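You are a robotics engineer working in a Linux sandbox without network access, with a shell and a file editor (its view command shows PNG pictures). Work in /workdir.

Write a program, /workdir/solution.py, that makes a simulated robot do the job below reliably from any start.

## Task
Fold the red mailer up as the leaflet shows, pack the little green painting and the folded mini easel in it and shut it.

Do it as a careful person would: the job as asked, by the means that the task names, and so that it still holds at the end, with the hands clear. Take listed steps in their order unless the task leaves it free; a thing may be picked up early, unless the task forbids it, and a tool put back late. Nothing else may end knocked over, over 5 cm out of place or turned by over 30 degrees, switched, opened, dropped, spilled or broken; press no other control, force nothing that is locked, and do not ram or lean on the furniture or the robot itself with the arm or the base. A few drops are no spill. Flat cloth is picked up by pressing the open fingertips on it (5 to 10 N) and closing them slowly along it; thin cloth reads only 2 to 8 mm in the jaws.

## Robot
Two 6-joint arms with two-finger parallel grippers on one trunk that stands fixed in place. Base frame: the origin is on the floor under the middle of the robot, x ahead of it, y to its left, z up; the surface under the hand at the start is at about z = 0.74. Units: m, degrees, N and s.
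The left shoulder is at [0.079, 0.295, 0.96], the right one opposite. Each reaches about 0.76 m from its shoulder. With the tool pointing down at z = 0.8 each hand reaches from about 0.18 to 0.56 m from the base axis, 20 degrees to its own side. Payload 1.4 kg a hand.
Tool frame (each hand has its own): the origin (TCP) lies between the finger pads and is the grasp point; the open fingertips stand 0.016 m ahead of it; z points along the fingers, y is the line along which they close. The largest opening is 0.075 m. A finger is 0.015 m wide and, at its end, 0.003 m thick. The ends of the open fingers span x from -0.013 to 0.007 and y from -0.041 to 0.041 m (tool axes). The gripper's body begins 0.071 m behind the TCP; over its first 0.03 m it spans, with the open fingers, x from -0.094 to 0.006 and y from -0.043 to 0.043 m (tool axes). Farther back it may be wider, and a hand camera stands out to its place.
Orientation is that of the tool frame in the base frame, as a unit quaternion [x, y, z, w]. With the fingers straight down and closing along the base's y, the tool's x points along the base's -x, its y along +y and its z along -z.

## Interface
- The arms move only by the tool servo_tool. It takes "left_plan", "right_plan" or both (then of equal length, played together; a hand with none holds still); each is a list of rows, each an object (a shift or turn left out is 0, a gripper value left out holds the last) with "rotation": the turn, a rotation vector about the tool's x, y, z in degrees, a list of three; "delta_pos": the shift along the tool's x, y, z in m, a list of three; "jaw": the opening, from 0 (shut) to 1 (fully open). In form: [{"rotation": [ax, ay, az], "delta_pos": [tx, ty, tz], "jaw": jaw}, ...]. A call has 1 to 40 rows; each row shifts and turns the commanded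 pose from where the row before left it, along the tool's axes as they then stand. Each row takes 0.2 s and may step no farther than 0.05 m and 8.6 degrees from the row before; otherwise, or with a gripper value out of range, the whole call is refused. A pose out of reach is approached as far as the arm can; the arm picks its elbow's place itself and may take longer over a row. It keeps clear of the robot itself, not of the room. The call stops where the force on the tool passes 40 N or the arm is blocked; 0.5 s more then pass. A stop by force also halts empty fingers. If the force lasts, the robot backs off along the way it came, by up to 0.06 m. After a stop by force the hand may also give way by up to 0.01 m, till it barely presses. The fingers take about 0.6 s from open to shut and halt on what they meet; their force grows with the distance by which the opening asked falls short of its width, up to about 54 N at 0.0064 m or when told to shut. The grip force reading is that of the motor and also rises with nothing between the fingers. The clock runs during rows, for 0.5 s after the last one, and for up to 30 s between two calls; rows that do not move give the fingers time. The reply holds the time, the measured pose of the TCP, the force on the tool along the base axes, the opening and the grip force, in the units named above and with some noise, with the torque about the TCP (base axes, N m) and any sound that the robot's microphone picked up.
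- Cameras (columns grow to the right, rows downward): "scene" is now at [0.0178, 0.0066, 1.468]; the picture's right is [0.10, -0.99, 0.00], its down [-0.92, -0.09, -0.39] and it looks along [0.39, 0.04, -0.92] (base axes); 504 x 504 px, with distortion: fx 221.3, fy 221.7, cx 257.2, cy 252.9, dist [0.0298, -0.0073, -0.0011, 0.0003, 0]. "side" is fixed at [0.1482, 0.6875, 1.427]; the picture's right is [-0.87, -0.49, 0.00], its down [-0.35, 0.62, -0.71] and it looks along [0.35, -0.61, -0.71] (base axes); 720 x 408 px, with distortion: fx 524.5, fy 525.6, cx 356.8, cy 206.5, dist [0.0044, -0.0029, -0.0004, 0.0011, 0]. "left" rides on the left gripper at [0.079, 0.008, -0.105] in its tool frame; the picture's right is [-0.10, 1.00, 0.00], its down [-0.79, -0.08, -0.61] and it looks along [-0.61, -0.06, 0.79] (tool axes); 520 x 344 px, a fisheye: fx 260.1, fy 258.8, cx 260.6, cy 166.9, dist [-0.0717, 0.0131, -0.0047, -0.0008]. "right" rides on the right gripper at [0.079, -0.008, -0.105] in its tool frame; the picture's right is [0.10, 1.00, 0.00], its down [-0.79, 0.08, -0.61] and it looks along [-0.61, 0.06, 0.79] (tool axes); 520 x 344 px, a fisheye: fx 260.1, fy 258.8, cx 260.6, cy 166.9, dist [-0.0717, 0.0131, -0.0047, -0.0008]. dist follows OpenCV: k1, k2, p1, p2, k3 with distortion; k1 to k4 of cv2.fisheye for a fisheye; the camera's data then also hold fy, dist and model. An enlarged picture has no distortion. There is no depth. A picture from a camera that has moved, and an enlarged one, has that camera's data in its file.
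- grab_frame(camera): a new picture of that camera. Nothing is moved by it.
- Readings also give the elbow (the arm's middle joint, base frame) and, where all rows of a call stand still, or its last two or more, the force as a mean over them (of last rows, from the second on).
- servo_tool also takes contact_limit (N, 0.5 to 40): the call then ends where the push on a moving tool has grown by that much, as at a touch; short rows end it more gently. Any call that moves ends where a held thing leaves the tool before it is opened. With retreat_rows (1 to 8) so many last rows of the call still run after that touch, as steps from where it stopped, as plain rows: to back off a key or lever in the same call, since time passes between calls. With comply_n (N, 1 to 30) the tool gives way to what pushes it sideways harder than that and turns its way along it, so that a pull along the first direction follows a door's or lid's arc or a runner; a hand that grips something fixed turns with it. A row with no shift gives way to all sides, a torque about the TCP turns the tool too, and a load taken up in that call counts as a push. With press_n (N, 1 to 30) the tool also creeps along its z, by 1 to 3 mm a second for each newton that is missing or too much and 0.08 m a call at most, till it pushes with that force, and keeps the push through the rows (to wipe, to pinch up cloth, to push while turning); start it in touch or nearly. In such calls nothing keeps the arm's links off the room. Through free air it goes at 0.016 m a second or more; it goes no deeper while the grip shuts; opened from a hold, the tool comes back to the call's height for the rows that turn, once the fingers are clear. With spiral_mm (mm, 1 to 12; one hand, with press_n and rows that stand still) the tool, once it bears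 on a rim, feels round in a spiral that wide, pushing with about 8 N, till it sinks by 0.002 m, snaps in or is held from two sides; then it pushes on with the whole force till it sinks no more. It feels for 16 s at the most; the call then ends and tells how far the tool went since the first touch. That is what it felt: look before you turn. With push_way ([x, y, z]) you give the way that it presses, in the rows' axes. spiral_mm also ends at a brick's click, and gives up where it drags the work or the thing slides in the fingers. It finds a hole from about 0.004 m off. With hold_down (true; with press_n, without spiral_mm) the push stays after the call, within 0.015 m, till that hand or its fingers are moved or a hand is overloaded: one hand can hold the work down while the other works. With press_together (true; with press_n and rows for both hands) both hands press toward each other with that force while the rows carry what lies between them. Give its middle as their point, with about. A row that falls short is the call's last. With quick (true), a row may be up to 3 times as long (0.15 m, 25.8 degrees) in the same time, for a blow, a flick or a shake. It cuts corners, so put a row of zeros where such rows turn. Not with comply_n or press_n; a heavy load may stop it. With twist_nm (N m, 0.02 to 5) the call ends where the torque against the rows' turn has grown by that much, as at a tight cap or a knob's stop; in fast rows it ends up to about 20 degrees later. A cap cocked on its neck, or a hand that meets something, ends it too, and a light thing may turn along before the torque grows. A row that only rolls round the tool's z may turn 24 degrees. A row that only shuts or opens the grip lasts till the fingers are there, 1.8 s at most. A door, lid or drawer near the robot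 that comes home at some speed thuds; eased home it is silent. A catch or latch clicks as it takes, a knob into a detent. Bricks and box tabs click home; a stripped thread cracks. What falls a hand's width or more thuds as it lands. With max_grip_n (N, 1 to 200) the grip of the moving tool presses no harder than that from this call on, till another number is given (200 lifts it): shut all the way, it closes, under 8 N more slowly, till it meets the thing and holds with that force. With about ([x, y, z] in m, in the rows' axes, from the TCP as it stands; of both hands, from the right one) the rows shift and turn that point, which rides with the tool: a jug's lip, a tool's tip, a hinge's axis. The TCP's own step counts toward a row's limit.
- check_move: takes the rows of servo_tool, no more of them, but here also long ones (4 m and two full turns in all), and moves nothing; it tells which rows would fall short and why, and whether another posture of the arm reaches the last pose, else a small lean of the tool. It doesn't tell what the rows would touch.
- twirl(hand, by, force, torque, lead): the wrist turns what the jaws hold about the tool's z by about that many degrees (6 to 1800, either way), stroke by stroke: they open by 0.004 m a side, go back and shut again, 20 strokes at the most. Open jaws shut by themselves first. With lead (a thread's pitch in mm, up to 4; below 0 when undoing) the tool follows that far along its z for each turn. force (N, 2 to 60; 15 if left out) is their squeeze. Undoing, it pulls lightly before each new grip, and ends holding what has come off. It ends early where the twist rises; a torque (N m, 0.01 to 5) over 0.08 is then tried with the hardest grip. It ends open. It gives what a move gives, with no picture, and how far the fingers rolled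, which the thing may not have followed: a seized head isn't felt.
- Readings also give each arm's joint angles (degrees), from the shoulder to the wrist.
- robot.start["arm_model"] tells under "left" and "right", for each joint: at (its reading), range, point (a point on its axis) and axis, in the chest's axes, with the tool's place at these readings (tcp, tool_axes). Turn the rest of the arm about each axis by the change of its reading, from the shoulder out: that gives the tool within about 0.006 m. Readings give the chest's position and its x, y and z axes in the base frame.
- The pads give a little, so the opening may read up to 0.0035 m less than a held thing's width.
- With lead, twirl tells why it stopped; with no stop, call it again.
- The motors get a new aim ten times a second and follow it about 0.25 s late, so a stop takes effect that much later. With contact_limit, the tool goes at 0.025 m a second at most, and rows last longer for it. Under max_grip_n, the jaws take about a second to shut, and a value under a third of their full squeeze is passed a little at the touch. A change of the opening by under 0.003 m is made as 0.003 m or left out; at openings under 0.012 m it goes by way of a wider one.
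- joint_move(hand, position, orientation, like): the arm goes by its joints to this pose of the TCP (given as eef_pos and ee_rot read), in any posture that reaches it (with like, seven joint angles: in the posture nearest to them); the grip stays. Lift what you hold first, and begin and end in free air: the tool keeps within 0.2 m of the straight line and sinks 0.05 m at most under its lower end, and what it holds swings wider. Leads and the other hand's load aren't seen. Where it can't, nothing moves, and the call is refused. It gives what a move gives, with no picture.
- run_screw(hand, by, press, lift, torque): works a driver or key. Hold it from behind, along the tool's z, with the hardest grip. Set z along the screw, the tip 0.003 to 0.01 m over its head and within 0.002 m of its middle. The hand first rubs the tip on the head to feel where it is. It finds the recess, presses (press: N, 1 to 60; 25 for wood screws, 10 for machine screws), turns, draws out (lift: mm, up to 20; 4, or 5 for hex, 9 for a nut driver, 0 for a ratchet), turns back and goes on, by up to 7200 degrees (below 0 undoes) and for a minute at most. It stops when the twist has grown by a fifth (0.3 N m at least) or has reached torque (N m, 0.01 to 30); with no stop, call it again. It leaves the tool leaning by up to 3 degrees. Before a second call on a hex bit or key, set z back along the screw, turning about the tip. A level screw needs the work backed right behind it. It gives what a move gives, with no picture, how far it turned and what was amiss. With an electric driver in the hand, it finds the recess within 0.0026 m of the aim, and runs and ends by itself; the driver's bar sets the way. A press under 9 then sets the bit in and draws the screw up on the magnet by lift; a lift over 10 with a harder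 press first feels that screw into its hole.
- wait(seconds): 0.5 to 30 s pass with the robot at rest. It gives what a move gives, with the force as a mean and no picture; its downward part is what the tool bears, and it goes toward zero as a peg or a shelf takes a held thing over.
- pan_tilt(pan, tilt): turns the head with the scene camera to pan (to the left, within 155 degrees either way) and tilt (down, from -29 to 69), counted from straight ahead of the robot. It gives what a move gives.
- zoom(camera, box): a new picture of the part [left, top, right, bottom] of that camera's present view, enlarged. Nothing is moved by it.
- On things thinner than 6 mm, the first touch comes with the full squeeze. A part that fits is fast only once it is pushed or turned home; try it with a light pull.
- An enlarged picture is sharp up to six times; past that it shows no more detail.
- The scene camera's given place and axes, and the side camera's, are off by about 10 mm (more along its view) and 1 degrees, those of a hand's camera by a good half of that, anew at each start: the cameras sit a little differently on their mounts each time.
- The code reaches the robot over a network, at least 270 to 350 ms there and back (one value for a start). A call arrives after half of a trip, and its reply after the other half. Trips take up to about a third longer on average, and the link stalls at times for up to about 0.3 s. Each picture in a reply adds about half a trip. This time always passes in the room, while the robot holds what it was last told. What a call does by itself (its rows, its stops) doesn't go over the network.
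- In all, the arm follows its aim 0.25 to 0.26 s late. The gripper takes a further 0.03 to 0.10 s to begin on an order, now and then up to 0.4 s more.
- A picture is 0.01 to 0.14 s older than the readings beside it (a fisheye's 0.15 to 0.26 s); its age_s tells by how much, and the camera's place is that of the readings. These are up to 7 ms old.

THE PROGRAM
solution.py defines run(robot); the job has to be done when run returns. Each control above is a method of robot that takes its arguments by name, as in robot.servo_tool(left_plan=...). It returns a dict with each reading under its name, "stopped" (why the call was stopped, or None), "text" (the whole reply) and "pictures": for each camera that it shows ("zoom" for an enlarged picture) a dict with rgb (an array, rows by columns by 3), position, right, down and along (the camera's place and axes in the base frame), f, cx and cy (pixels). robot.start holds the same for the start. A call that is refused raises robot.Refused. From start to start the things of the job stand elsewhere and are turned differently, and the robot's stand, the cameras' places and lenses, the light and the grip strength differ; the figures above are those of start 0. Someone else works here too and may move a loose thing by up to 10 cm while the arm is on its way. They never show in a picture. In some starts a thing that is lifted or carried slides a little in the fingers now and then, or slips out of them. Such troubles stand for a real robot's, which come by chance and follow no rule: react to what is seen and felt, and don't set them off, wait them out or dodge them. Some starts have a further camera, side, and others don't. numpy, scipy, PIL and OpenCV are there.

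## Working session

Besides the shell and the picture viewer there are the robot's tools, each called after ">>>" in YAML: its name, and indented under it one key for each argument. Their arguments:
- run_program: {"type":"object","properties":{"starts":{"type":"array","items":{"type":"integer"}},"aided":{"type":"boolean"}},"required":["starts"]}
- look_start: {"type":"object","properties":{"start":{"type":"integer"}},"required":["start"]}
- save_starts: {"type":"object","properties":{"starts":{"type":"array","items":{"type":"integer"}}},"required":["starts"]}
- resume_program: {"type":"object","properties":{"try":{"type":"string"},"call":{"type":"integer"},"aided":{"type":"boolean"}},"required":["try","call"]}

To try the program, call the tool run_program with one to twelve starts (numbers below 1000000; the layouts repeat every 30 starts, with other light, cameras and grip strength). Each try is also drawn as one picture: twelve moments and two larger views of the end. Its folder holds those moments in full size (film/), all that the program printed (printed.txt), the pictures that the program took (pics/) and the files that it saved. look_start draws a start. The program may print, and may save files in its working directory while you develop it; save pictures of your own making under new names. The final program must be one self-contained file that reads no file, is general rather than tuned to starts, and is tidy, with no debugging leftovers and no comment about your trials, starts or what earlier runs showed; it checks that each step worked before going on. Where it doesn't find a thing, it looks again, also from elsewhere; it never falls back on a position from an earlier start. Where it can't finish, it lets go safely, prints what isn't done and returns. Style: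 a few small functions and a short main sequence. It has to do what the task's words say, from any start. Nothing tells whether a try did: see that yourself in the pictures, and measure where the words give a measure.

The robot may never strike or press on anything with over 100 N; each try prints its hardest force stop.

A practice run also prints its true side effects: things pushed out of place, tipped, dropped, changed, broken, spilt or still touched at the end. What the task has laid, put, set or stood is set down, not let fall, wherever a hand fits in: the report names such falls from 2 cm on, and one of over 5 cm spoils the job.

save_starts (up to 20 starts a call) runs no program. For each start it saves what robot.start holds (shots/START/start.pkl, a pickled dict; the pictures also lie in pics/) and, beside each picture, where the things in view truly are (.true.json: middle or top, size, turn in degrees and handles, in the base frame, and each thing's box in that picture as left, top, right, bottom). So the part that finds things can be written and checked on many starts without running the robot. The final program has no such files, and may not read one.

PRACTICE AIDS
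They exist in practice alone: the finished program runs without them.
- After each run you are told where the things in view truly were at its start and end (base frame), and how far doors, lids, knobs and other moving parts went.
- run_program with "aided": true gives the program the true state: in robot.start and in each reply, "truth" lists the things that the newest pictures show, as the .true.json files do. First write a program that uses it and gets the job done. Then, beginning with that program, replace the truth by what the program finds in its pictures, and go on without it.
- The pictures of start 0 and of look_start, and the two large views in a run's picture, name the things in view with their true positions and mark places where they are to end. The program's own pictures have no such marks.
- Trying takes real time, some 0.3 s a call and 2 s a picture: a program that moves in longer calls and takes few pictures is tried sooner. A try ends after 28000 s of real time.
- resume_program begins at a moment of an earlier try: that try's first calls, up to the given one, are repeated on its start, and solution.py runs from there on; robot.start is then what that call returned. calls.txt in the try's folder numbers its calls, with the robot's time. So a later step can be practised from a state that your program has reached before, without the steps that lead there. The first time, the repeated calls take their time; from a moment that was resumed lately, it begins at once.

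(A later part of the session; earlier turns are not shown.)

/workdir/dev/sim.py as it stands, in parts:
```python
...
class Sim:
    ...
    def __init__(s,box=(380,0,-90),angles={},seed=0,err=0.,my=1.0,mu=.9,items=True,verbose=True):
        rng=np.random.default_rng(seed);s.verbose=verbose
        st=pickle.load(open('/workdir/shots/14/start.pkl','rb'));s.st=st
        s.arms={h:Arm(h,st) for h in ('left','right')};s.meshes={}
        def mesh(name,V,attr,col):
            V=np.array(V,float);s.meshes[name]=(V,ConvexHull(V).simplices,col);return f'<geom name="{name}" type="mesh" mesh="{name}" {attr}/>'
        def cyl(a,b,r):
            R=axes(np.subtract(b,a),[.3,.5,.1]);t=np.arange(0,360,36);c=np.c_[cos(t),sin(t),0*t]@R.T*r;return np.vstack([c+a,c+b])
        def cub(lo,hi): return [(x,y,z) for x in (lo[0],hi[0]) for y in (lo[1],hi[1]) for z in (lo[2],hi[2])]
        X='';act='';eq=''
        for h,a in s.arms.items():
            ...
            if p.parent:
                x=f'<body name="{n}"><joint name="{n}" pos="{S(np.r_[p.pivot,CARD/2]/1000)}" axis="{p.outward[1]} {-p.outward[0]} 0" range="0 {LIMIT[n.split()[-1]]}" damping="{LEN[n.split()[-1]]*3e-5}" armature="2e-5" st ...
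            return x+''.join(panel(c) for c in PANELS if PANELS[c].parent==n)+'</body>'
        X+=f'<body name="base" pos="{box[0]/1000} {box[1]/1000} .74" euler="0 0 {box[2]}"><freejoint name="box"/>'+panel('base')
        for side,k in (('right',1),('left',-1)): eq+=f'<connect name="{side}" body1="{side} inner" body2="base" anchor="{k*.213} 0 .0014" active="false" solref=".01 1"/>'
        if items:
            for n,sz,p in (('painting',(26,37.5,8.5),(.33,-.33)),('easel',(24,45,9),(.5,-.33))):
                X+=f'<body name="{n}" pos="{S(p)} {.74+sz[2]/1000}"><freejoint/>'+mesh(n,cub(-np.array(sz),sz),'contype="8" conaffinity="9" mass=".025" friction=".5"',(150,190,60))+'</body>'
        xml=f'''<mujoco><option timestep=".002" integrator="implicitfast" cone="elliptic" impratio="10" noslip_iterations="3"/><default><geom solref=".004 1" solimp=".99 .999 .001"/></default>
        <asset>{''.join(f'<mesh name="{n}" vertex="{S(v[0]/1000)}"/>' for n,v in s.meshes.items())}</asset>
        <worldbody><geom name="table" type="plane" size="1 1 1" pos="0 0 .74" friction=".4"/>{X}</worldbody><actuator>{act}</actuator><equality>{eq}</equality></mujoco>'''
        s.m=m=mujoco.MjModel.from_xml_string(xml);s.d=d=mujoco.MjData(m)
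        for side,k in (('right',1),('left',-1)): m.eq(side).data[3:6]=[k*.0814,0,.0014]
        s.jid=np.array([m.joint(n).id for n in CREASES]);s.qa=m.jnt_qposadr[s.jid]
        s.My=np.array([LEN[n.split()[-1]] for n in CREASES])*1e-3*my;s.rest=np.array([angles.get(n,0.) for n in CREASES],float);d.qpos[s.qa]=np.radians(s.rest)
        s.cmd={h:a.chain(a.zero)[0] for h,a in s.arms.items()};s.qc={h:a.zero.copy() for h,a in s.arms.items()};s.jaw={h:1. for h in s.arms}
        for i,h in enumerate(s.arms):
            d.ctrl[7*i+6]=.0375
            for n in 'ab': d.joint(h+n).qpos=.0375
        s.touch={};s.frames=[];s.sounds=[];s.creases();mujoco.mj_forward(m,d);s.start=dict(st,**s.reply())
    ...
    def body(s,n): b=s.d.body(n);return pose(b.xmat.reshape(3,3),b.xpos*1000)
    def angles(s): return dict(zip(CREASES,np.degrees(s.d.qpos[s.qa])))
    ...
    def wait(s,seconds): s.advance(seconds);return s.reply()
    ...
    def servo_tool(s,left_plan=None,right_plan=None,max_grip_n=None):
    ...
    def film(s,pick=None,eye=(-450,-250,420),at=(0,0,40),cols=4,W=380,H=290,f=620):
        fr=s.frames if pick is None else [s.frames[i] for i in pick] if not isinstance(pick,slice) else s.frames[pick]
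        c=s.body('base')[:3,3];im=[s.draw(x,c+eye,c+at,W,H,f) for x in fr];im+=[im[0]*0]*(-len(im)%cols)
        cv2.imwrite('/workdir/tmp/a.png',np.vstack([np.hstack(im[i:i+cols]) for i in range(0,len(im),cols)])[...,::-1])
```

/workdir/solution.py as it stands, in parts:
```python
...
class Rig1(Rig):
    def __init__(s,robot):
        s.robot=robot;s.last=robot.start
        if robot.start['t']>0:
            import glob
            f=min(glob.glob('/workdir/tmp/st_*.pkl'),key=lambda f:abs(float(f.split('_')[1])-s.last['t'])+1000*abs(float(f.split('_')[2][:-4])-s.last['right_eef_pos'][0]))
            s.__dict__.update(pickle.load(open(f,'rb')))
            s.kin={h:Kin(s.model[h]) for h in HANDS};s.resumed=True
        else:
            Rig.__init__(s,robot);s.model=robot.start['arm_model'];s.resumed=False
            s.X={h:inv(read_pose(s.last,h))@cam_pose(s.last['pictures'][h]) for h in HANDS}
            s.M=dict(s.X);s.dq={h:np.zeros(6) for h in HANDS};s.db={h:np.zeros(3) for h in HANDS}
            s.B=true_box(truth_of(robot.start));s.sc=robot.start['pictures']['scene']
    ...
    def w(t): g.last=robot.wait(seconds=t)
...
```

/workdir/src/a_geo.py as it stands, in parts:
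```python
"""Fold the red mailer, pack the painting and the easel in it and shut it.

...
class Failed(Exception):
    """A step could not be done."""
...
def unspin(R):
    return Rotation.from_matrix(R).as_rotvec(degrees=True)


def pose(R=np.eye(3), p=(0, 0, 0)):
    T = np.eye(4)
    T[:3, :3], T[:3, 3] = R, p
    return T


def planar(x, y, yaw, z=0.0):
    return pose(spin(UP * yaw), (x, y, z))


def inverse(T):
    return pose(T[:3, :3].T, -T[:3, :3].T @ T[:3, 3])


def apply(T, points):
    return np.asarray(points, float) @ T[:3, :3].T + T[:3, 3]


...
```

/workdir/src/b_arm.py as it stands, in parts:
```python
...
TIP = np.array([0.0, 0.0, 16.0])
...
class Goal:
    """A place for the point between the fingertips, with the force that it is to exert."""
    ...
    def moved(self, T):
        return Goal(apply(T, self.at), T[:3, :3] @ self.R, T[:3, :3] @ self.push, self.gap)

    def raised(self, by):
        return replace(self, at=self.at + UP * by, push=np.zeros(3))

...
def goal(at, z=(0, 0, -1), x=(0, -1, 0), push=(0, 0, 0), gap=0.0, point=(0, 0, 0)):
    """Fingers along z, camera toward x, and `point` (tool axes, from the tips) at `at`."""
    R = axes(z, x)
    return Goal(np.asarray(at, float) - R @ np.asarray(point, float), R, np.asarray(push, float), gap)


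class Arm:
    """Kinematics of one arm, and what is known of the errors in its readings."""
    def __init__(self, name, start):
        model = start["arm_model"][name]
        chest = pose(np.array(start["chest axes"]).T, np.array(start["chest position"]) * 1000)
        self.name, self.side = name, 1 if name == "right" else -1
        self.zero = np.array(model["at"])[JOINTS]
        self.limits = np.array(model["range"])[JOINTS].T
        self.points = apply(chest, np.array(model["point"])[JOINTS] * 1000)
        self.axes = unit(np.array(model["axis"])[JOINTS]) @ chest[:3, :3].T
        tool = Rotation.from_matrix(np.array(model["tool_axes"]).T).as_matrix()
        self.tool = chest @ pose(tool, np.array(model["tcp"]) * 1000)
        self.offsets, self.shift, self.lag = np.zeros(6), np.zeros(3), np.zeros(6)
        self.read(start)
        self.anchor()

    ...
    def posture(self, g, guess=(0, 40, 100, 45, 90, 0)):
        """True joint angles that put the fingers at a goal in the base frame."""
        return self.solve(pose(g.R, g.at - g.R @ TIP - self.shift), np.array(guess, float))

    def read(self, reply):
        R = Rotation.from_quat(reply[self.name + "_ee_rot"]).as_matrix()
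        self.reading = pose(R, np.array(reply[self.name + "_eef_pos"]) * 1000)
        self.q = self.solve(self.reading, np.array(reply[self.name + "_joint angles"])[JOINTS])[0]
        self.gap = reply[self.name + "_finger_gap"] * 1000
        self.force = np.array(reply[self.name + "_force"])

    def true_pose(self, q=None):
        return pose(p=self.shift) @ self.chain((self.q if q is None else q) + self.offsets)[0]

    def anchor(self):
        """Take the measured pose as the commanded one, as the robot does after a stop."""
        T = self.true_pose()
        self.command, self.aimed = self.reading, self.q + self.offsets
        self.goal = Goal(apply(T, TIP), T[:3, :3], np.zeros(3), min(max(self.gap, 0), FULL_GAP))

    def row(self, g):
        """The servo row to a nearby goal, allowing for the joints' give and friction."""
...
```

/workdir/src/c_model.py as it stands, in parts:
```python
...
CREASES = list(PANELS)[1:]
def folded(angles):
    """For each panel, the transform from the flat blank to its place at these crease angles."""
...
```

```bash
cd /workdir && cat > src/d_rig.py <<'E'
# ---------------------------------------------------------------- moving

def mirrored(g, side):
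    flip = np.array([side, 1, 1])
    return Goal(g.at * flip, g.R * flip[:, None] * [1, side, 1], g.push * flip, g.gap)


class Rig:
    """The robot, and what is known of the mailer: its frame `box` and its crease angles."""

    def __init__(self, robot):
        self.robot = robot
        self.right, self.left = self.arms = [Arm(name, robot.start) for name in ("right", "left")]
        self.box, self.angles = np.eye(4), dict.fromkeys(CREASES, 0.0)
        self.heard = ""

    def other(self, arm):
        return self.left if arm is self.right else self.right

    def take(self, reply):
        for arm in self.arms:
            arm.read(reply)
        self.heard += reply["text"]
        return reply

    def play(self, plans, pace, rest=0, **options):
        """Take the arms through their goals (base frame) together. False if the robot stopped short."""
        paths = {arm: arm.path(goals, pace) for arm, goals in plans.items()}
        length = max(map(len, paths.values())) + rest
        for first in range(0, length, 40):
            before = {arm: vars(arm).copy() for arm in paths}
            try:
                rows = {arm.name + "_plan": [arm.row(path[min(i, len(path) - 1)])
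                                             for i in range(first, min(first + 40, length))]
                        for arm, path in paths.items()}
                reply = self.take(self.robot.servo_tool(**rows, **options))
            except (Failed, self.robot.Refused) as error:
                for arm, state in before.items():
                    vars(arm).update(state)
                raise Failed(str(error)) from error
            if reply["stopped"] or "out of reach" in reply["text"]:
                for arm in paths:
                    arm.anchor()
                return False
        return True

    def placed(self, arm, goals):
        return [mirrored(g, arm.side).moved(self.box) for g in goals]

    def go(self, arm, *goals, pace=10, **options):
        return self.play({arm: self.placed(arm, goals)}, pace, **options)

    def both(self, plans, pace=10, **options):
        return self.play({arm: self.placed(arm, goals) for arm, goals in plans.items()}, pace, **options)

    def aim(self, arm):
        """The arm's present goal, in the terms that `go` takes."""
        return mirrored(arm.goal.moved(inverse(self.box)), arm.side)

    def tip(self, arm, point=(0, 0, 0)):
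        """Where the fingertips are measured to be, in the terms that `go` takes."""
        point = TIP + np.multiply(point, [1, arm.side, 1])
        return apply(inverse(self.box) @ arm.true_pose(), point) * [arm.side, 1, 1]


E
cat > dev/harness.py <<'E'
import pickle,glob,os
np.set_printoptions(precision=1,suppress=True,linewidth=200)
TN={'front wall':'front','back wall':'back','lid':'lid','tuck flap':'flap'}
def tname(n):
    n=n[11:];return TN.get(n) or n.replace(' wall top',' top').replace(' wall','').replace('lid wing','wing')
def short(n): return ''.join(w[0] for w in n.split()) if ' ' in n else n
def truth_of(r):
    t=r.get('truth') or []
    if isinstance(t,dict): t=t.get('things',t)
    return {x['name']:x for x in t}
_play=Rig.play
def _p(s,*a,**k):
    n=len(s.heard);r=_play(s,*a,**k)
    for l in s.heard[n:].split('\n'):
        if any(w in l.lower() for w in('reach','stopped in','click','thud','sound','heard','crack','left the')): print('   >>',l[:170])
    return r
Rig.play=_p
def real(rig): return not hasattr(rig.robot,'note')
def zoom_at(rig,cam,at=(0,20,50),r=190):
    p=rig.cams[cam];C=np.array([p['right'],p['down'],p['along']])@(apply(rig.box,at)-np.array(p['position'])*1000)
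    c=C[:2]/C[2]*p['f']+[p['cx'],p['cy']];w=r*p['f']/C[2];h=w*(1 if cam=='scene' else .7)
    return rig.robot.zoom(camera=cam,box=[c[0]-w,c[1]-h,c[0]+w,c[1]+h])
def true_state(rig,reply=None):
    if not real(rig):
        B=rig.robot.body('base');return planar(*B[:2,3],np.degrees(np.arctan2(B[1,0],B[0,0])),740),rig.robot.angles(),0
    T=truth_of(reply or rig.robot.wait(seconds=.5));m=T.get('red mailer')
    return (planar(*np.array(m['centre'][:2])*1000,m['yaw'],740) if m else rig.box),{tname(n):t['now'] for n,t in T.items() if 'now' in t and 'red' in n},m and m['tilt']
def note(rig,tag,cam=None,**k):
    hs=' '.join('%s%s f%s g%.1f'%(a.name[0].upper(),(rig.tip(a)-rig.aim(a).at).round().astype(int),(rig.box[:3,:3].T@a.force*[a.side,1,1]).round().astype(int),a.gap) for a in rig.arms)
    if not real(rig): return rig.robot.note(tag)
    r=None
    for c in (cam or '').split(): r=zoom_at(rig,c,**k) if c in('scene','side') else rig.robot.grab_frame(camera=c)
    B,A,tilt=true_state(rig,r);D=inverse(rig.box)@B
    print(tag,'| box %.0f %.0f y%.0f t%s |'%(*D[:2,3],unspin(D[:3,:3])[2],tilt),' '.join('%s=%.0f'%(short(n),A[n]) if n in A else short(n)+'?' for n in CREASES if abs(A.get(n,9))>1.5),'|',hs)
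def look(rig):
    B,A,_=true_state(rig,zoom_at(rig,'scene') if real(rig) else None);rig.box=B;rig.angles.update(A)
def save(rig,tag=''):
    if not real(rig): return
    r=rig.robot.wait(seconds=.5)
    pickle.dump(({k:v for k,v in vars(rig).items() if k not in('robot','left','right','arms')},[vars(a) for a in rig.arms]),open('/workdir/tmp/s2_%s_%s.pkl'%(r['t'],r['right_eef_pos'][0]),'wb'));print('SAVED',tag,r['t'])
def load(robot):
    st=dict(robot.start);s0=pickle.load(open('/workdir/shots/14/start.pkl','rb'))
    class R: start=dict(s0,**st)
    rig=Rig(R);rig.robot=robot
    if not real(rig): look(rig);return rig
    if st['t']==0: rig.cams=st['pictures'];return rig
    f=min(sorted(glob.glob('/workdir/tmp/s[t2]_*.pkl'),key=os.path.getmtime)[::-1],key=lambda f:abs(float(f.split('_')[1])-st['t'])+1000*abs(float(f.split('_')[2][:-4])-st['right_eef_pos'][0]))
    S=pickle.load(open(f,'rb'))
    if 'st_' in f:
        rig.box=pose(S['B'][:3,:3],S['B'][:3,3]*1000);rig.cams={'scene':S['sc'],'side':S['side']}
        for a in rig.arms: a.offsets=np.degrees(S['dq'][a.name]);a.shift=S['db'][a.name]*1000;a.anchor()
    else:
        vars(rig).update(S[0])
        for a,v in zip(rig.arms,S[1]): vars(a).update(v)
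    return rig
E
python3 - <<'E'
import json
for t in json.load(open('/workdir/shots/14/pics/000_scene.true.json'))['things']: print({k:v for k,v in t.items() if k not in('box',)})
E
cat > mk2 <<'E'
#!/bin/sh
cd /workdir; cat src/a_geo.py src/b_arm.py src/c_model.py src/d_rig.py dev/harness.py dev/chor.py "$@" > solution.py
E
chmod +x mk2
```

```text
{'name': 'red mailer', 'centre': [0.397, 0.016, 0.741], 'size': [0.176, 0.113, 0.003], 'yaw': -98.0, 'tilt': 0, 'foot_top_z': [0.74, 0.743]}
{'name': 'little green painting', 'centre': [0.405, -0.271, 0.748], 'size': [0.052, 0.075, 0.017], 'yaw': 179.0, 'tilt': 0, 'foot_top_z': [0.74, 0.757]}
{'name': 'red mailer inside', 'top': [0.401, 0.016, 0.743], 'size': [0.132, 0.086], 'yaw': -98.0}
{'name': 'folded mini easel', 'centre': [0.51, -0.235, 0.749], 'size': [0.048, 0.09, 0.018], 'yaw': -61.0, 'tilt': 0, 'foot_top_z': [0.74, 0.758]}
{'name': 'drain hopper', 'centre': [0.335, 0.54, 0.765], 'size': [0.32, 0.084, 0.05], 'yaw': -90.0, 'tilt': 0, 'foot_top_z': [0.74, 0.79]}
{'name': 'red mailer right inner wall', 'centre': [0.37, -0.165, 0.741], 'handles': [[0.367, -0.186, 0.741]], 'moves': 'turns', 'axis': [-0.99, 0.14, 0.0], 'pivot': [0.374, -0.136, 0.741], 'now': 0.0, 'shut_open': [90.0, 0.0]}
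{'name': 'catch beaker', 'centre': [0.335, 0.315, 0.775], 'size': [0.058, 0.057, 0.07], 'yaw': -90.0, 'tilt': 0, 'foot_top_z': [0.74, 0.81]}
{'name': 'red mailer right wall top', 'centre': [0.375, -0.133, 0.741], 'moves': 'turns', 'axis': [-0.99, 0.14, 0.0], 'pivot': [0.375, -0.129, 0.741], 'now': 0.0, 'shut_open': [90.0, 0.0]}
{'name': 'thumb nut', 'centre': [0.431, 0.315, 0.757], 'size': [0.027, 0.027, 0.015], 'yaw': -90.0, 'tilt': 0, 'foot_top_z': [0.75, 0.765]}
{'name': 'red mailer right outer wall', 'centre': [0.38, -0.1, 0.741], 'moves': 'turns', 'axis': [-0.99, 0.14, 0.0], 'pivot': [0.384, -0.071, 0.741], 'now': -0.0, 'shut_open': [90.0, 0.0]}
{'name': 'thumb nut', 'centre': [0.483, 0.315, 0.757], 'size': [0.027, 0.027, 0.015], 'yaw': -90.0, 'tilt': 0, 'foot_top_z': [0.75, 0.765]}
{'name': 'spacer tube', 'centre': [0.529, 0.315, 0.787], 'size': [0.019, 0.019, 0.075], 'yaw': -90.0, 'tilt': 0, 'foot_top_z': [0.75, 0.825]}
{'name': 'red mailer right back ear', 'centre': [0.465, -0.104, 0.741], 'handles': [[0.458, -0.123, 0.741]], 'moves': 'turns', 'axis': [-0.99, 0.14, 0.0], 'pivot': [0.47, -0.08, 0.741], 'now': 0.0, 'shut_open': [90.0, 0.0]}
{'name': 'red mailer right front ear', 'centre': [0.297, -0.08, 0.741], 'handles': [[0.298, -0.1, 0.741]], 'moves': 'turns', 'axis': [-0.99, 0.14, 0.0], 'pivot': [0.299, -0.055, 0.741], 'now': -0.0, 'shut_open': [90.0, 0.0]}
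{'name': 'peg board', 'centre': [0.505, 0.315, 0.753], 'size': [0.05, 0.19, 0.026], 'yaw': -90.0, 'tilt': 0, 'foot_top_z': [0.74, 0.766]}
{'name': 'spacer tube', 'centre': [0.579, 0.315, 0.787], 'size': [0.019, 0.019, 0.075], 'yaw': -90.0, 'tilt': 0, 'foot_top_z': [0.75, 0.825]}
```

```bash
cd /workdir && cat > dev/chor.py <<'E'
U, V = np.eye(3)[:2]
def on(panel, point, **angles):
    return apply(folded({n: angles.get(n.split()[-1], 0) for n in CREASES})[panel], point)

def park(rig,*arms):
    rig.play({a:[goal((300,-330*a.side,950),x=(-1,0,0),gap=a.goal.gap)] for a in arms},40)

def rise(rig,arm,z=120):
    g=rig.aim(arm);rig.go(arm,g.raised(z-g.at[2]),pace=30)

def hold_base(rig,arm):
    g=goal((10,30,2),z=(-.8,0,-1))
    rig.go(arm,g.raised(80),g.raised(20),pace=40);rig.go(arm,g.raised(3),replace(g,push=-22*UP),pace=8)

def pry_front(rig,arm,tilt=-3,N=11):
    def at(a,r,lean,push=(0,0,0)): return goal((45,-56.5-r*cos(a),r*sin(a)),(0,sin(lean),-cos(lean)),U,push,point=(0,-2,0))
    g=at(0,65,tilt)
    rig.go(arm,g.raised(80),g.raised(20),pace=40)
    rig.go(arm,g.raised(5),replace(g,push=-7*UP),at(0,59,tilt,(0,13,-7)),pace=5);note(rig,'pre')
    rig.go(arm,*[at(a,59,tilt-.45*a,N*np.array([0,cos(a),-sin(a)])+3*np.array([0,sin(a),cos(a)])) for a in range(5,51,5)],pace=8);note(rig,'arc')
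    rig.go(arm,*[at(a,59,tilt-.45*50+(a-50)*.3,5*np.array([0,cos(a),-sin(a)])+3*np.array([0,sin(a),cos(a)])) for a in range(55,76,5)],pace=8);note(rig,'arc2')
    rig.go(arm,at(60,80,-10),at(55,110,0),pace=15)

def front_grip(a=90,gap=0.,r=32,push=(0,0,0)):
    return goal(on('front',(45,-56.5-r,1.4),front=a),(-.25,cos(a),-sin(a)),U,push,gap)

def pinch_front(rig,arm):
    a=rig.angles['front'];edge=on('front',(45,-115.5,1.4),front=a)
    def at(a,gap,back=0,down=16):
        e=on('front',(45,-115.5,1.4),front=a);return goal((45,e[1]+gap/2-back,max(e[2]-down,7)),(-.25,0,-1),U,gap=gap)
    g=at(a,50,12)
    rig.go(arm,g.raised(70),pace=40);rig.go(arm,g,pace=15)
    rig.go(arm,*[at(b,50*(90-b)/(90-a)+8,1,16+8*(b-a)/(90-a)) for b in np.linspace(a,88,6)[1:]],front_grip(90,8),front_grip(90),rest=2)

def lifted(tilt,lean,height):
    g=front_grip(lean);return g.raised(height)

def raise_back(rig,holder,arm):
    rig.go(holder,front_grip(97),front_grip(90))
    def at(a,pitch=24,u=98,r=78,off=-3): return goal(on('back',(u,56.5+r,off),back=a),(-cos(pitch),.35*cos(pitch),-sin(pitch)),(-.35,-1,0))
    rig.both({holder:[front_grip(75).raised(30),front_grip(58).raised(70)],arm:[at(5,u=150).raised(90)]},pace=25);note(rig,'lift')
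    rig.go(arm,at(5,u=150),at(5),pace=12);note(rig,'under')
    rig.both({holder:[front_grip(75).raised(35),front_grip(96)],arm:[at(15),at(25)]},pace=10);note(rig,'down')
    rig.go(arm,*[at(a,off=-3-a/25) for a in range(30,101,10)]);note(rig,'swept')
    rig.go(arm,at(70),at(45),at(35,u=150),pace=20);note(rig,'out')
E
cat > dev/t1.py <<'E'
import sys;sys.path.insert(0,'dev')
from sim import *
for f in ('src/d_rig.py','dev/harness.py','dev/chor.py'): exec(open(f).read())
E
cat > tmp/x.py <<'E'
exec(open('dev/t1.py').read())
s=Sim((385,0,-90));rig=load(s);L,R=rig.left,rig.right
park(rig,L,R)
try:
    hold_base(rig,R);pry_front(rig,L);look(rig);pinch_front(rig,L);note(rig,'pinch');rise(rig,R);raise_back(rig,L,R)
except Failed as e: print(e)
s.film(eye=(-300,-450,420))
E
time python3 tmp/x.py
```

```text
pre: box 386 0 -0 y-90 t0  :: L.a0|front=10 L.a0|table=22 R.a0|base=8 R.b0|base=18
arc: box 390 1 -0 y-92 t0 front=47 :: !arms=13 L.a0|front=11 R.a0|base=9 R.b0|base=25
arc2: box 390 1 -0 y-92 t0 front=70 :: !arms=11 L.a0|front=9 R.a0|base=9 R.b0|base=20
pinch: box 389 1 -0 y-92 t0 front=65 :: !arms=1 L.a0|front=49 L.b0|front=70 R.a0|base=9 R.b0|base=20
lift: box 397 0 48 y-92 t11 front=47 :: L.a0|front=78 L.b0|front=86 R.a0|base=5 R.b0|base=15
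under: box 390 35 38 y-89 t11 front=52 ro=2 rt=5 ri=5 :: L.a0|front=107 L.b0|front=105 R.cam|right_inner=10 R.plate|table=7
down: box 394 -4 -0 y-92 t0 front=95 rt=19 :: L.a0|front=97 L.b0|front=100 R.cam|right_inner=6 R.plate|table=7
swept: box 393 -4 -0 y-92 t0 front=95 rt=19 :: L.a0|front=67 L.b0|front=73
out: box 393 -4 -0 y-92 t0 front=95 rt=19 :: L.a0|front=67 L.b0|front=73
real	0m7.097s
user	0m6.622s
sys	0m0.139s
```

View /workdir/tmp/a.png

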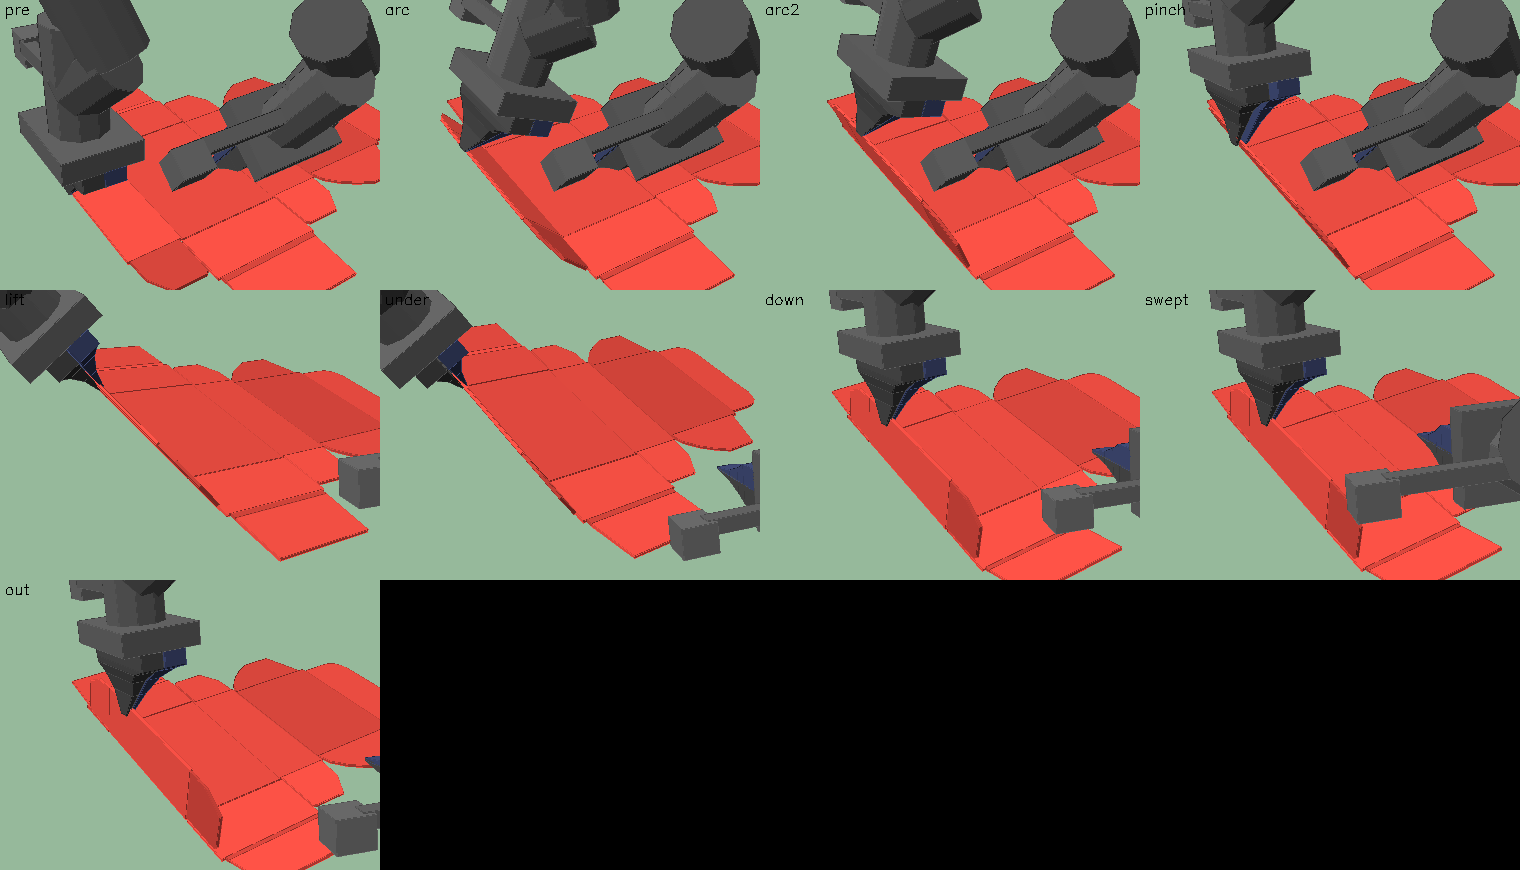

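```bash
cd /workdir && python3 - <<'E'
s=open('dev/chor.py').read()
s=s[:s.index('def lifted')].replace("g=goal((10,30,2),z=(-.8,0,-1))","g=goal((10,35,2),z=(-1,-.15,-1))").replace("front_grip(90),rest=2","front_grip(90),rest=4")
s+='''
def raise_back(rig,holder,arm):
    rig.go(holder,front_grip(97),front_grip(90))
    def at(a,u=108,r=116,pitch=28): return goal((u,56.5+r*cos(a)+6*sin(a),3+r*sin(a)),(-cos(pitch),0,-sin(pitch)))
    rig.both({holder:[front_grip(75).raised(35),front_grip(60).raised(85)],arm:[at(0,150).raised(70)]},pace=25);note(rig,'lift')
    rig.go(arm,at(0,150),at(0),pace=12);note(rig,'under','side')
    rig.both({holder:[front_grip(75).raised(45),front_grip(96)],arm:[at(20),at(30,100,105)]},pace=10);note(rig,'down')
    rig.go(arm,*[at(a,95,100) for a in range(40,101,10)],at(104,95,100));note(rig,'swept','side')
    rig.go(arm,at(70,95,100),at(42,100,100),at(35,160,90),pace=20);note(rig,'out')

def fold_front_ear(rig,arm):
    def at(e,r=40,off=-3): return goal(on('right front ear',(85+r,-90,off),front=90,ear=e),(-.6,0,-1),U)
    rig.go(arm,at(-20).raised(70),pace=40)
    rig.go(arm,*[at(e) for e in range(-20,81,20)],pace=15);note(rig,'fe80')
    rig.go(arm,*[at(e) for e in range(100,181,20)],pace=15);note(rig,'fe180','side')
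    rig.go(arm,*[at(e) for e in range(160,59,-20)],at(60).raised(70),pace=25);note(rig,'fe')

def fold_back_ear(rig,arm):
    def at(e,a,r=40,off=-3): return goal(on('right back ear',(85+r,85,off),back=a,ear=e),(-1,0,-1),U)
    rig.go(arm,at(-10,48,80).raised(70),at(-10,48,80),pace=40)
    rig.go(arm,at(-20,48),*[at(e,48+12*cos(e)) for e in range(0,81,20)],pace=15);note(rig,'be80')
    rig.go(arm,*[at(e,48+15*cos(e)) for e in range(100,181,20)],pace=15);note(rig,'be180','side')
    rig.go(arm,*[at(e,48) for e in range(140,59,-20)],pace=25);note(rig,'be')
    rig.go(arm,replace(at(60,48),at=np.array([120,20,100])),pace=30)
'''
open('dev/chor.py','w').write(s)
E
cat > tmp/x.py <<'E'
exec(open('dev/t1.py').read())
s=Sim((385,0,-90),dict(front=35));rig=load(s);L,R=rig.left,rig.right
park(rig,L,R)
try:
    pinch_front(rig,L);note(rig,'pinch');raise_back(rig,L,R);fold_back_ear(rig,R);fold_front_ear(rig,R)
except Failed as e: print(e)
s.film(eye=(-450,-250,420))
E
time python3 tmp/x.py
```

```text
pinch: box 433 -2 -0 y-90 t0 front=33 :: L.a0|front=64 L.b0|front=63
the right hand cannot reach [ 558. -150.  813.]
real	0m1.724s
user	0m1.817s
sys	0m0.080s
```

View /workdir/tmp/a.png

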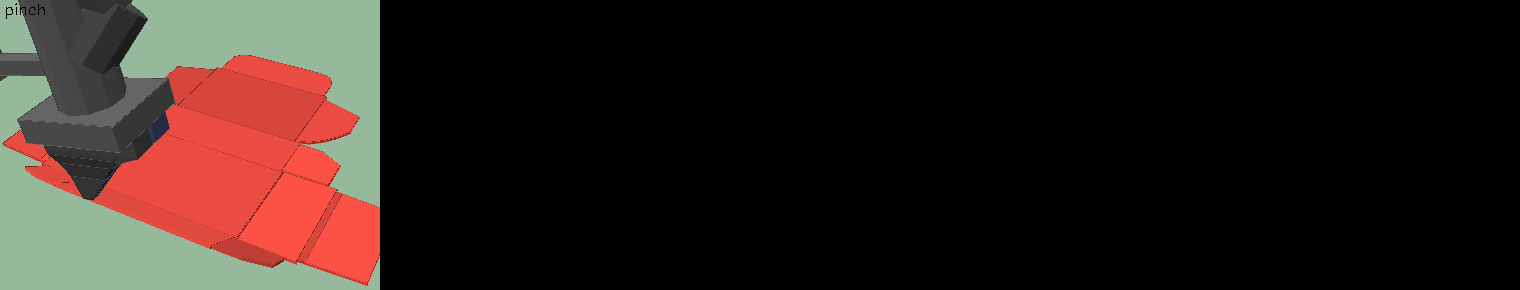

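```bash
cd /workdir && cat > tmp/r.py <<'E'
exec(open('dev/t1.py').read())
a=Arm('right',pickle.load(open('/workdir/shots/14/start.pkl','rb')))
def mx(y,z,d,x):
    ok=[X for X in range(300,720,10) if (lambda r:r[1] and (np.minimum(r[0]-a.limits[0],a.limits[1]-r[0])>[3,3,25,4,4,5]).all())(a.posture(goal((X,y,z),d,x)))]
    return (ok[0],ok[-1]) if ok else None
for pitch in (28,40,60):
  for yaw in (0,10,20,30,45):
    d=(sin(yaw)*cos(pitch),cos(yaw)*cos(pitch),-sin(pitch))
    print(pitch,yaw,[mx(y,z,d,(-cos(yaw),sin(yaw),0)) for y,z in ((-110,745),(-150,810),(-200,745))])
print(a.posture(goal((500,-110,745),(0,cos(28),-sin(28)),(-1,0,0))),a.points,np.linalg.norm(np.diff(a.points,axis=0),axis=1))
E
python3 tmp/r.py
```

```text
28 0 [(300, 550), (300, 540), (300, 520)]
28 10 [(300, 600), (300, 590), (300, 570)]
28 20 [(320, 640), (330, 640), (300, 620)]
28 30 [(360, 680), (370, 680), (330, 670)]
28 45 [(400, 710), (420, 710), (390, 710)]
40 0 [(300, 550), (300, 540), (300, 540)]
40 10 [(300, 590), (300, 580), (300, 570)]
40 20 [(320, 620), (310, 620), (300, 610)]
40 30 [(350, 660), (350, 660), (330, 650)]
40 45 [(390, 700), (390, 700), (380, 700)]
60 0 [(300, 540), (300, 540), (300, 540)]
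60 10 [(300, 570), (300, 560), (300, 570)]
60 20 [(300, 590), (300, 590), (300, 590)]
60 30 [(300, 610), (300, 610), (310, 620)]
60 45 [(330, 640), (320, 640), (340, 650)]
(array([ 3.4, 70.6, 67.8, 35.2, 28.2,  7.3]), np.True_) [[  60.1 -299.9  919.1]
 [  79.8 -296.4  960. ]
 [ 153.4 -283.5 1213.2]
 [ 401.  -239.9 1192.4]
 [ 440.5 -233.  1118.8]
 [ 401.8 -239.5 1083.1]] [ 45.5 264.  252.3  83.8  53.1]
```

```bash
cd /workdir && python3 - <<'E'
s=open('dev/chor.py').read()
a=s.index('def pinch_front');b=s.index('def raise_back')
s=s[:a]+'''def pinch_front(rig,arm):
    a=rig.angles['front']
    def at(r,gap): return replace(front_grip(a,gap,r),R=front_grip(max(a,55)).R)
    rig.go(arm,at(75,30).raised(50),pace=40);rig.go(arm,at(75,30),at(32,30),pace=15);rig.go(arm,at(32,0),rest=3)
    rig.go(arm,*[front_grip(b) for b in (60,75,90)])

'''+s[b:]
s=s.replace("r=116,pitch=28): return goal((u,56.5+r*cos(a)+6*sin(a),3+r*sin(a)),(-cos(pitch),0,-sin(pitch)))","r=122,pitch=28): return goal((u,56.5+r*cos(a)+6*sin(a),3+r*sin(a)),(-cos(pitch),.13,-sin(pitch)),(-.15,-1,0))")
open('dev/chor.py','w').write(s)
E
sed -i 's/(385,0,-90)/(375,0,-90)/' tmp/x.py; python3 tmp/x.py
```

```text
pinch: box 375 -2 1 y-91 t1 front=89 :: L.a0|front=192 L.a1|front=89 L.b0|front=259 L.b1|front=109
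lift: box 374 0 71 y-89 t16 front=44 :: L.a0|front=256 L.a1|front=97 L.b0|front=215 L.b1|front=83
under: box 376 8 68 y-87 t15 front=45 :: L.a0|front=298 L.a1|front=131 L.b0|front=224 L.b1|front=88 R.cam|right_inner=1
down: box 375 -3 1 y-91 t1 front=95 :: L.a0|front=182 L.b0|front=189 L.b1|front=64 R.a0|right_wing=3
swept: box 375 -4 1 y-91 t1 front=95 :: L.a0|front=85 L.a1|front=53 L.b0|front=88 L.b1|front=26
out: box 375 -4 1 y-91 t1 front=95 :: L.a0|front=135 L.a1|front=51 L.b0|front=172 L.b1|front=49
be80: box 375 -5 1 y-91 t1 front=95 :: L.a0|front=141 L.a1|front=54 L.b0|front=149 L.b1|front=32
be180: box 375 -5 0 y-91 t1 front=95 :: L.a0|front=85 L.a1|front=17 L.b0|front=98 L.b1|front=6
be: box 375 -6 1 y-91 t1 front=95 :: L.a0|front=88 L.a1|front=15 L.b0|front=103 L.b1|front=13
fe80: box 388 4 0 y-88 t0 front=94 rfe=35 :: L.a0|front=259 L.a1|front=27 L.b0|front=267 L.b1|front=48 R.b0|right_front_ear=16
fe180: box 377 28 0 y-90 t1 front=94 rfe=37 :: !arms=9 L.a0|front=155 L.b0|front=158 R.b0|front=18 R.b0|right_front_ear=39
fe: box 375 -7 1 y-92 t1 front=95 rfe=17 :: !arms=7 L.a0|front=238 L.a1|front=29 L.b0|front=254 L.b1|front=16 R.b0|front=34 R.b0|right_front_ear=13 R.b1|front=14
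```

View /workdir/tmp/a.png

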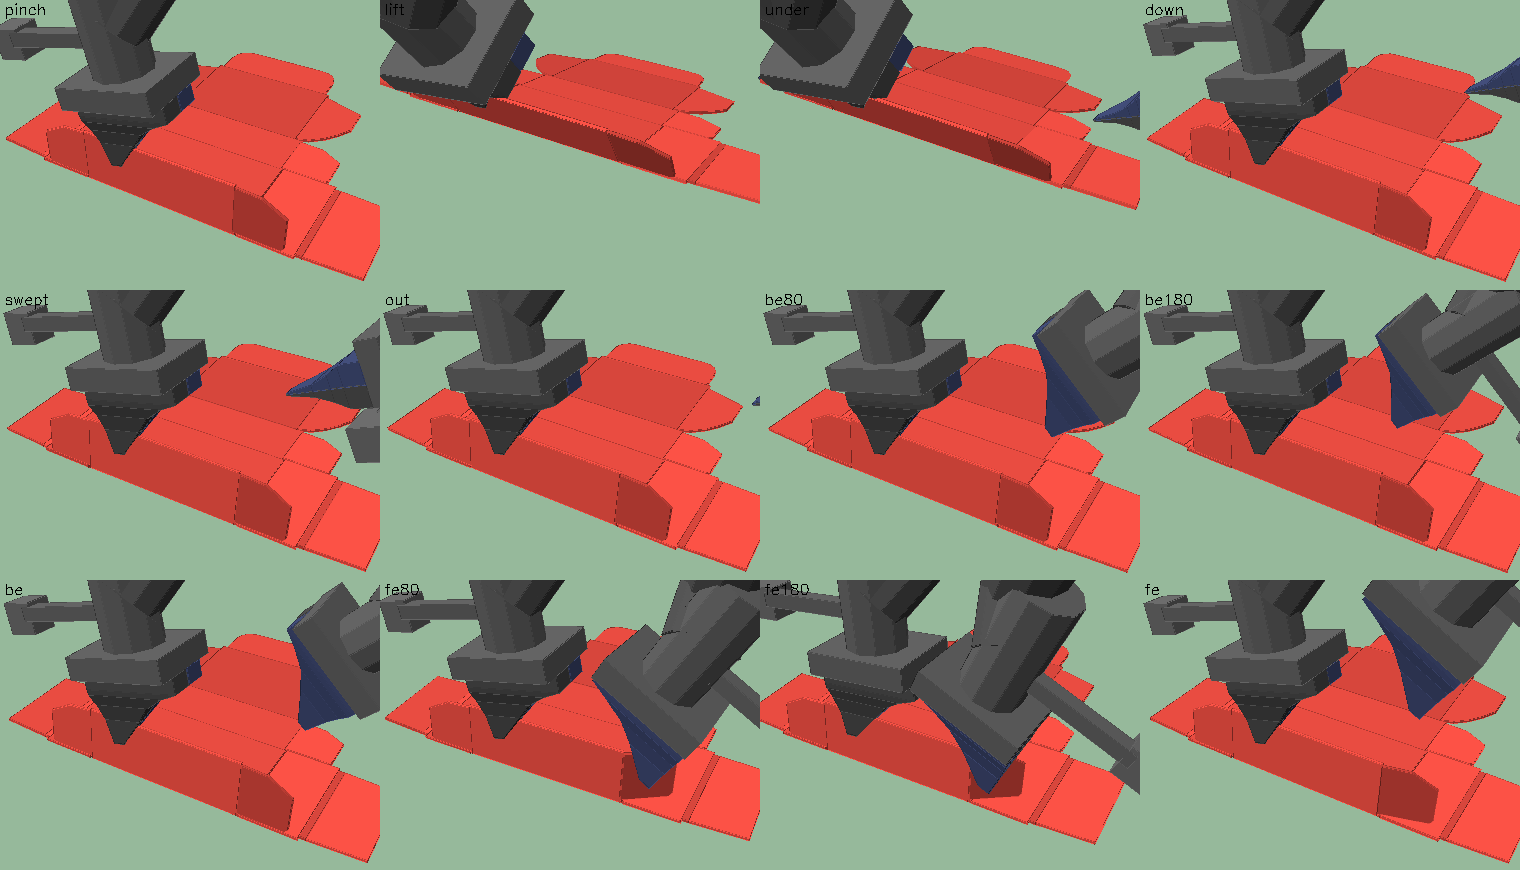

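```bash
cd /workdir && python3 - <<'E'
import mujoco;print(mujoco.__version__)
s=open('dev/sim.py').read()
s=s.replace('noslip_iterations="3"/>','noslip_iterations="3"><flag multiccd="enable"/></option>')
s=s.replace("        for side,k in (('right',1),('left',-1)): m.eq(side)","        i=m.joint('box').dofadr[0];m.dof_armature[i:i+6]=[.1]*3+[3e-4]*3;mujoco.mj_setConst(m,d)\n        for side,k in (('right',1),('left',-1)): m.eq(side)")
open('dev/sim.py','w').write(s)
s=open('dev/chor.py').read()
s=s.replace("def at(a,u=108,r=122","def at(a,u=100,r=124").replace("pace=20);note(rig,'out')","pace=20);rig.go(holder,front_grip(80));note(rig,'out')")
open('dev/chor.py','w').write(s)
E
python3 tmp/x.py
```

```text
3.10.0
pinch: box 377 -1 0 y-90 t0 front=89 :: L.a0|front=74 L.b0|front=75
lift: box 373 1 70 y-90 t16 front=44 :: L.a0|front=78 L.b0|front=80
under: box 373 1 70 y-89 t15 front=45 :: L.a0|front=67 L.b0|front=67 R.a0|right_wing=1
down: box 372 2 1 y-90 t1 front=96 back=16 lid=7 rw=38 :: L.a0|front=78 L.b0|front=81 R.a0|right_wing=7
swept: box 374 2 1 y-91 t1 front=95 back=24 rw=28 :: L.a0|front=79 L.b0|front=85 R.a0|right_wing=6
out: box 377 1 1 y-90 t1 front=79 back=24 rw=28 :: L.a0|front=72 L.a1|front=13 L.b0|front=75 L.b1|front=24
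be80: box 379 1 1 y-90 t1 front=78 back=24 rw=28 :: L.a0|front=82 L.a1|front=16 L.b0|front=85 L.b1|front=33 R.a0|right_back_ear=7 R.b0|right_back_ear=1
be180: box 378 -0 1 y-90 t1 front=78 back=24 rw=28 :: L.a0|front=75 L.a1|front=15 L.b0|front=74 L.b1|front=8
be: box 379 -1 1 y-90 t1 front=78 back=24 rw=28 :: L.a0|front=75 L.a1|front=14 L.b0|front=83 L.b1|front=32
fe80: box 381 7 1 y-88 t1 front=79 back=24 rfe=78 rw=28 :: L.a0|front=79 L.a1|front=34 L.b0|front=88 L.b1|front=31 R.b0|right_front_ear=5
fe180: box 360 20 -0 y-89 t0 front=83 back=24 rfe=107 rw=28 :: !arms=3 L.a0|front=90 L.a1|front=3 L.b0|front=98 L.plate|R.a3=50 R.a0|right_front_ear=7 R.b0|right_front_ear=3
fe: box 377 0 5 y-90 t3 front=79 back=24 rfe=63 rw=28 lo=2 :: L.a0|front=77 L.a1|front=16 L.b0|front=77 L.b1|front=3 L.plate|R.a3=17 R.a0|right_front_ear=4 R.b0|right_front_ear=0
```

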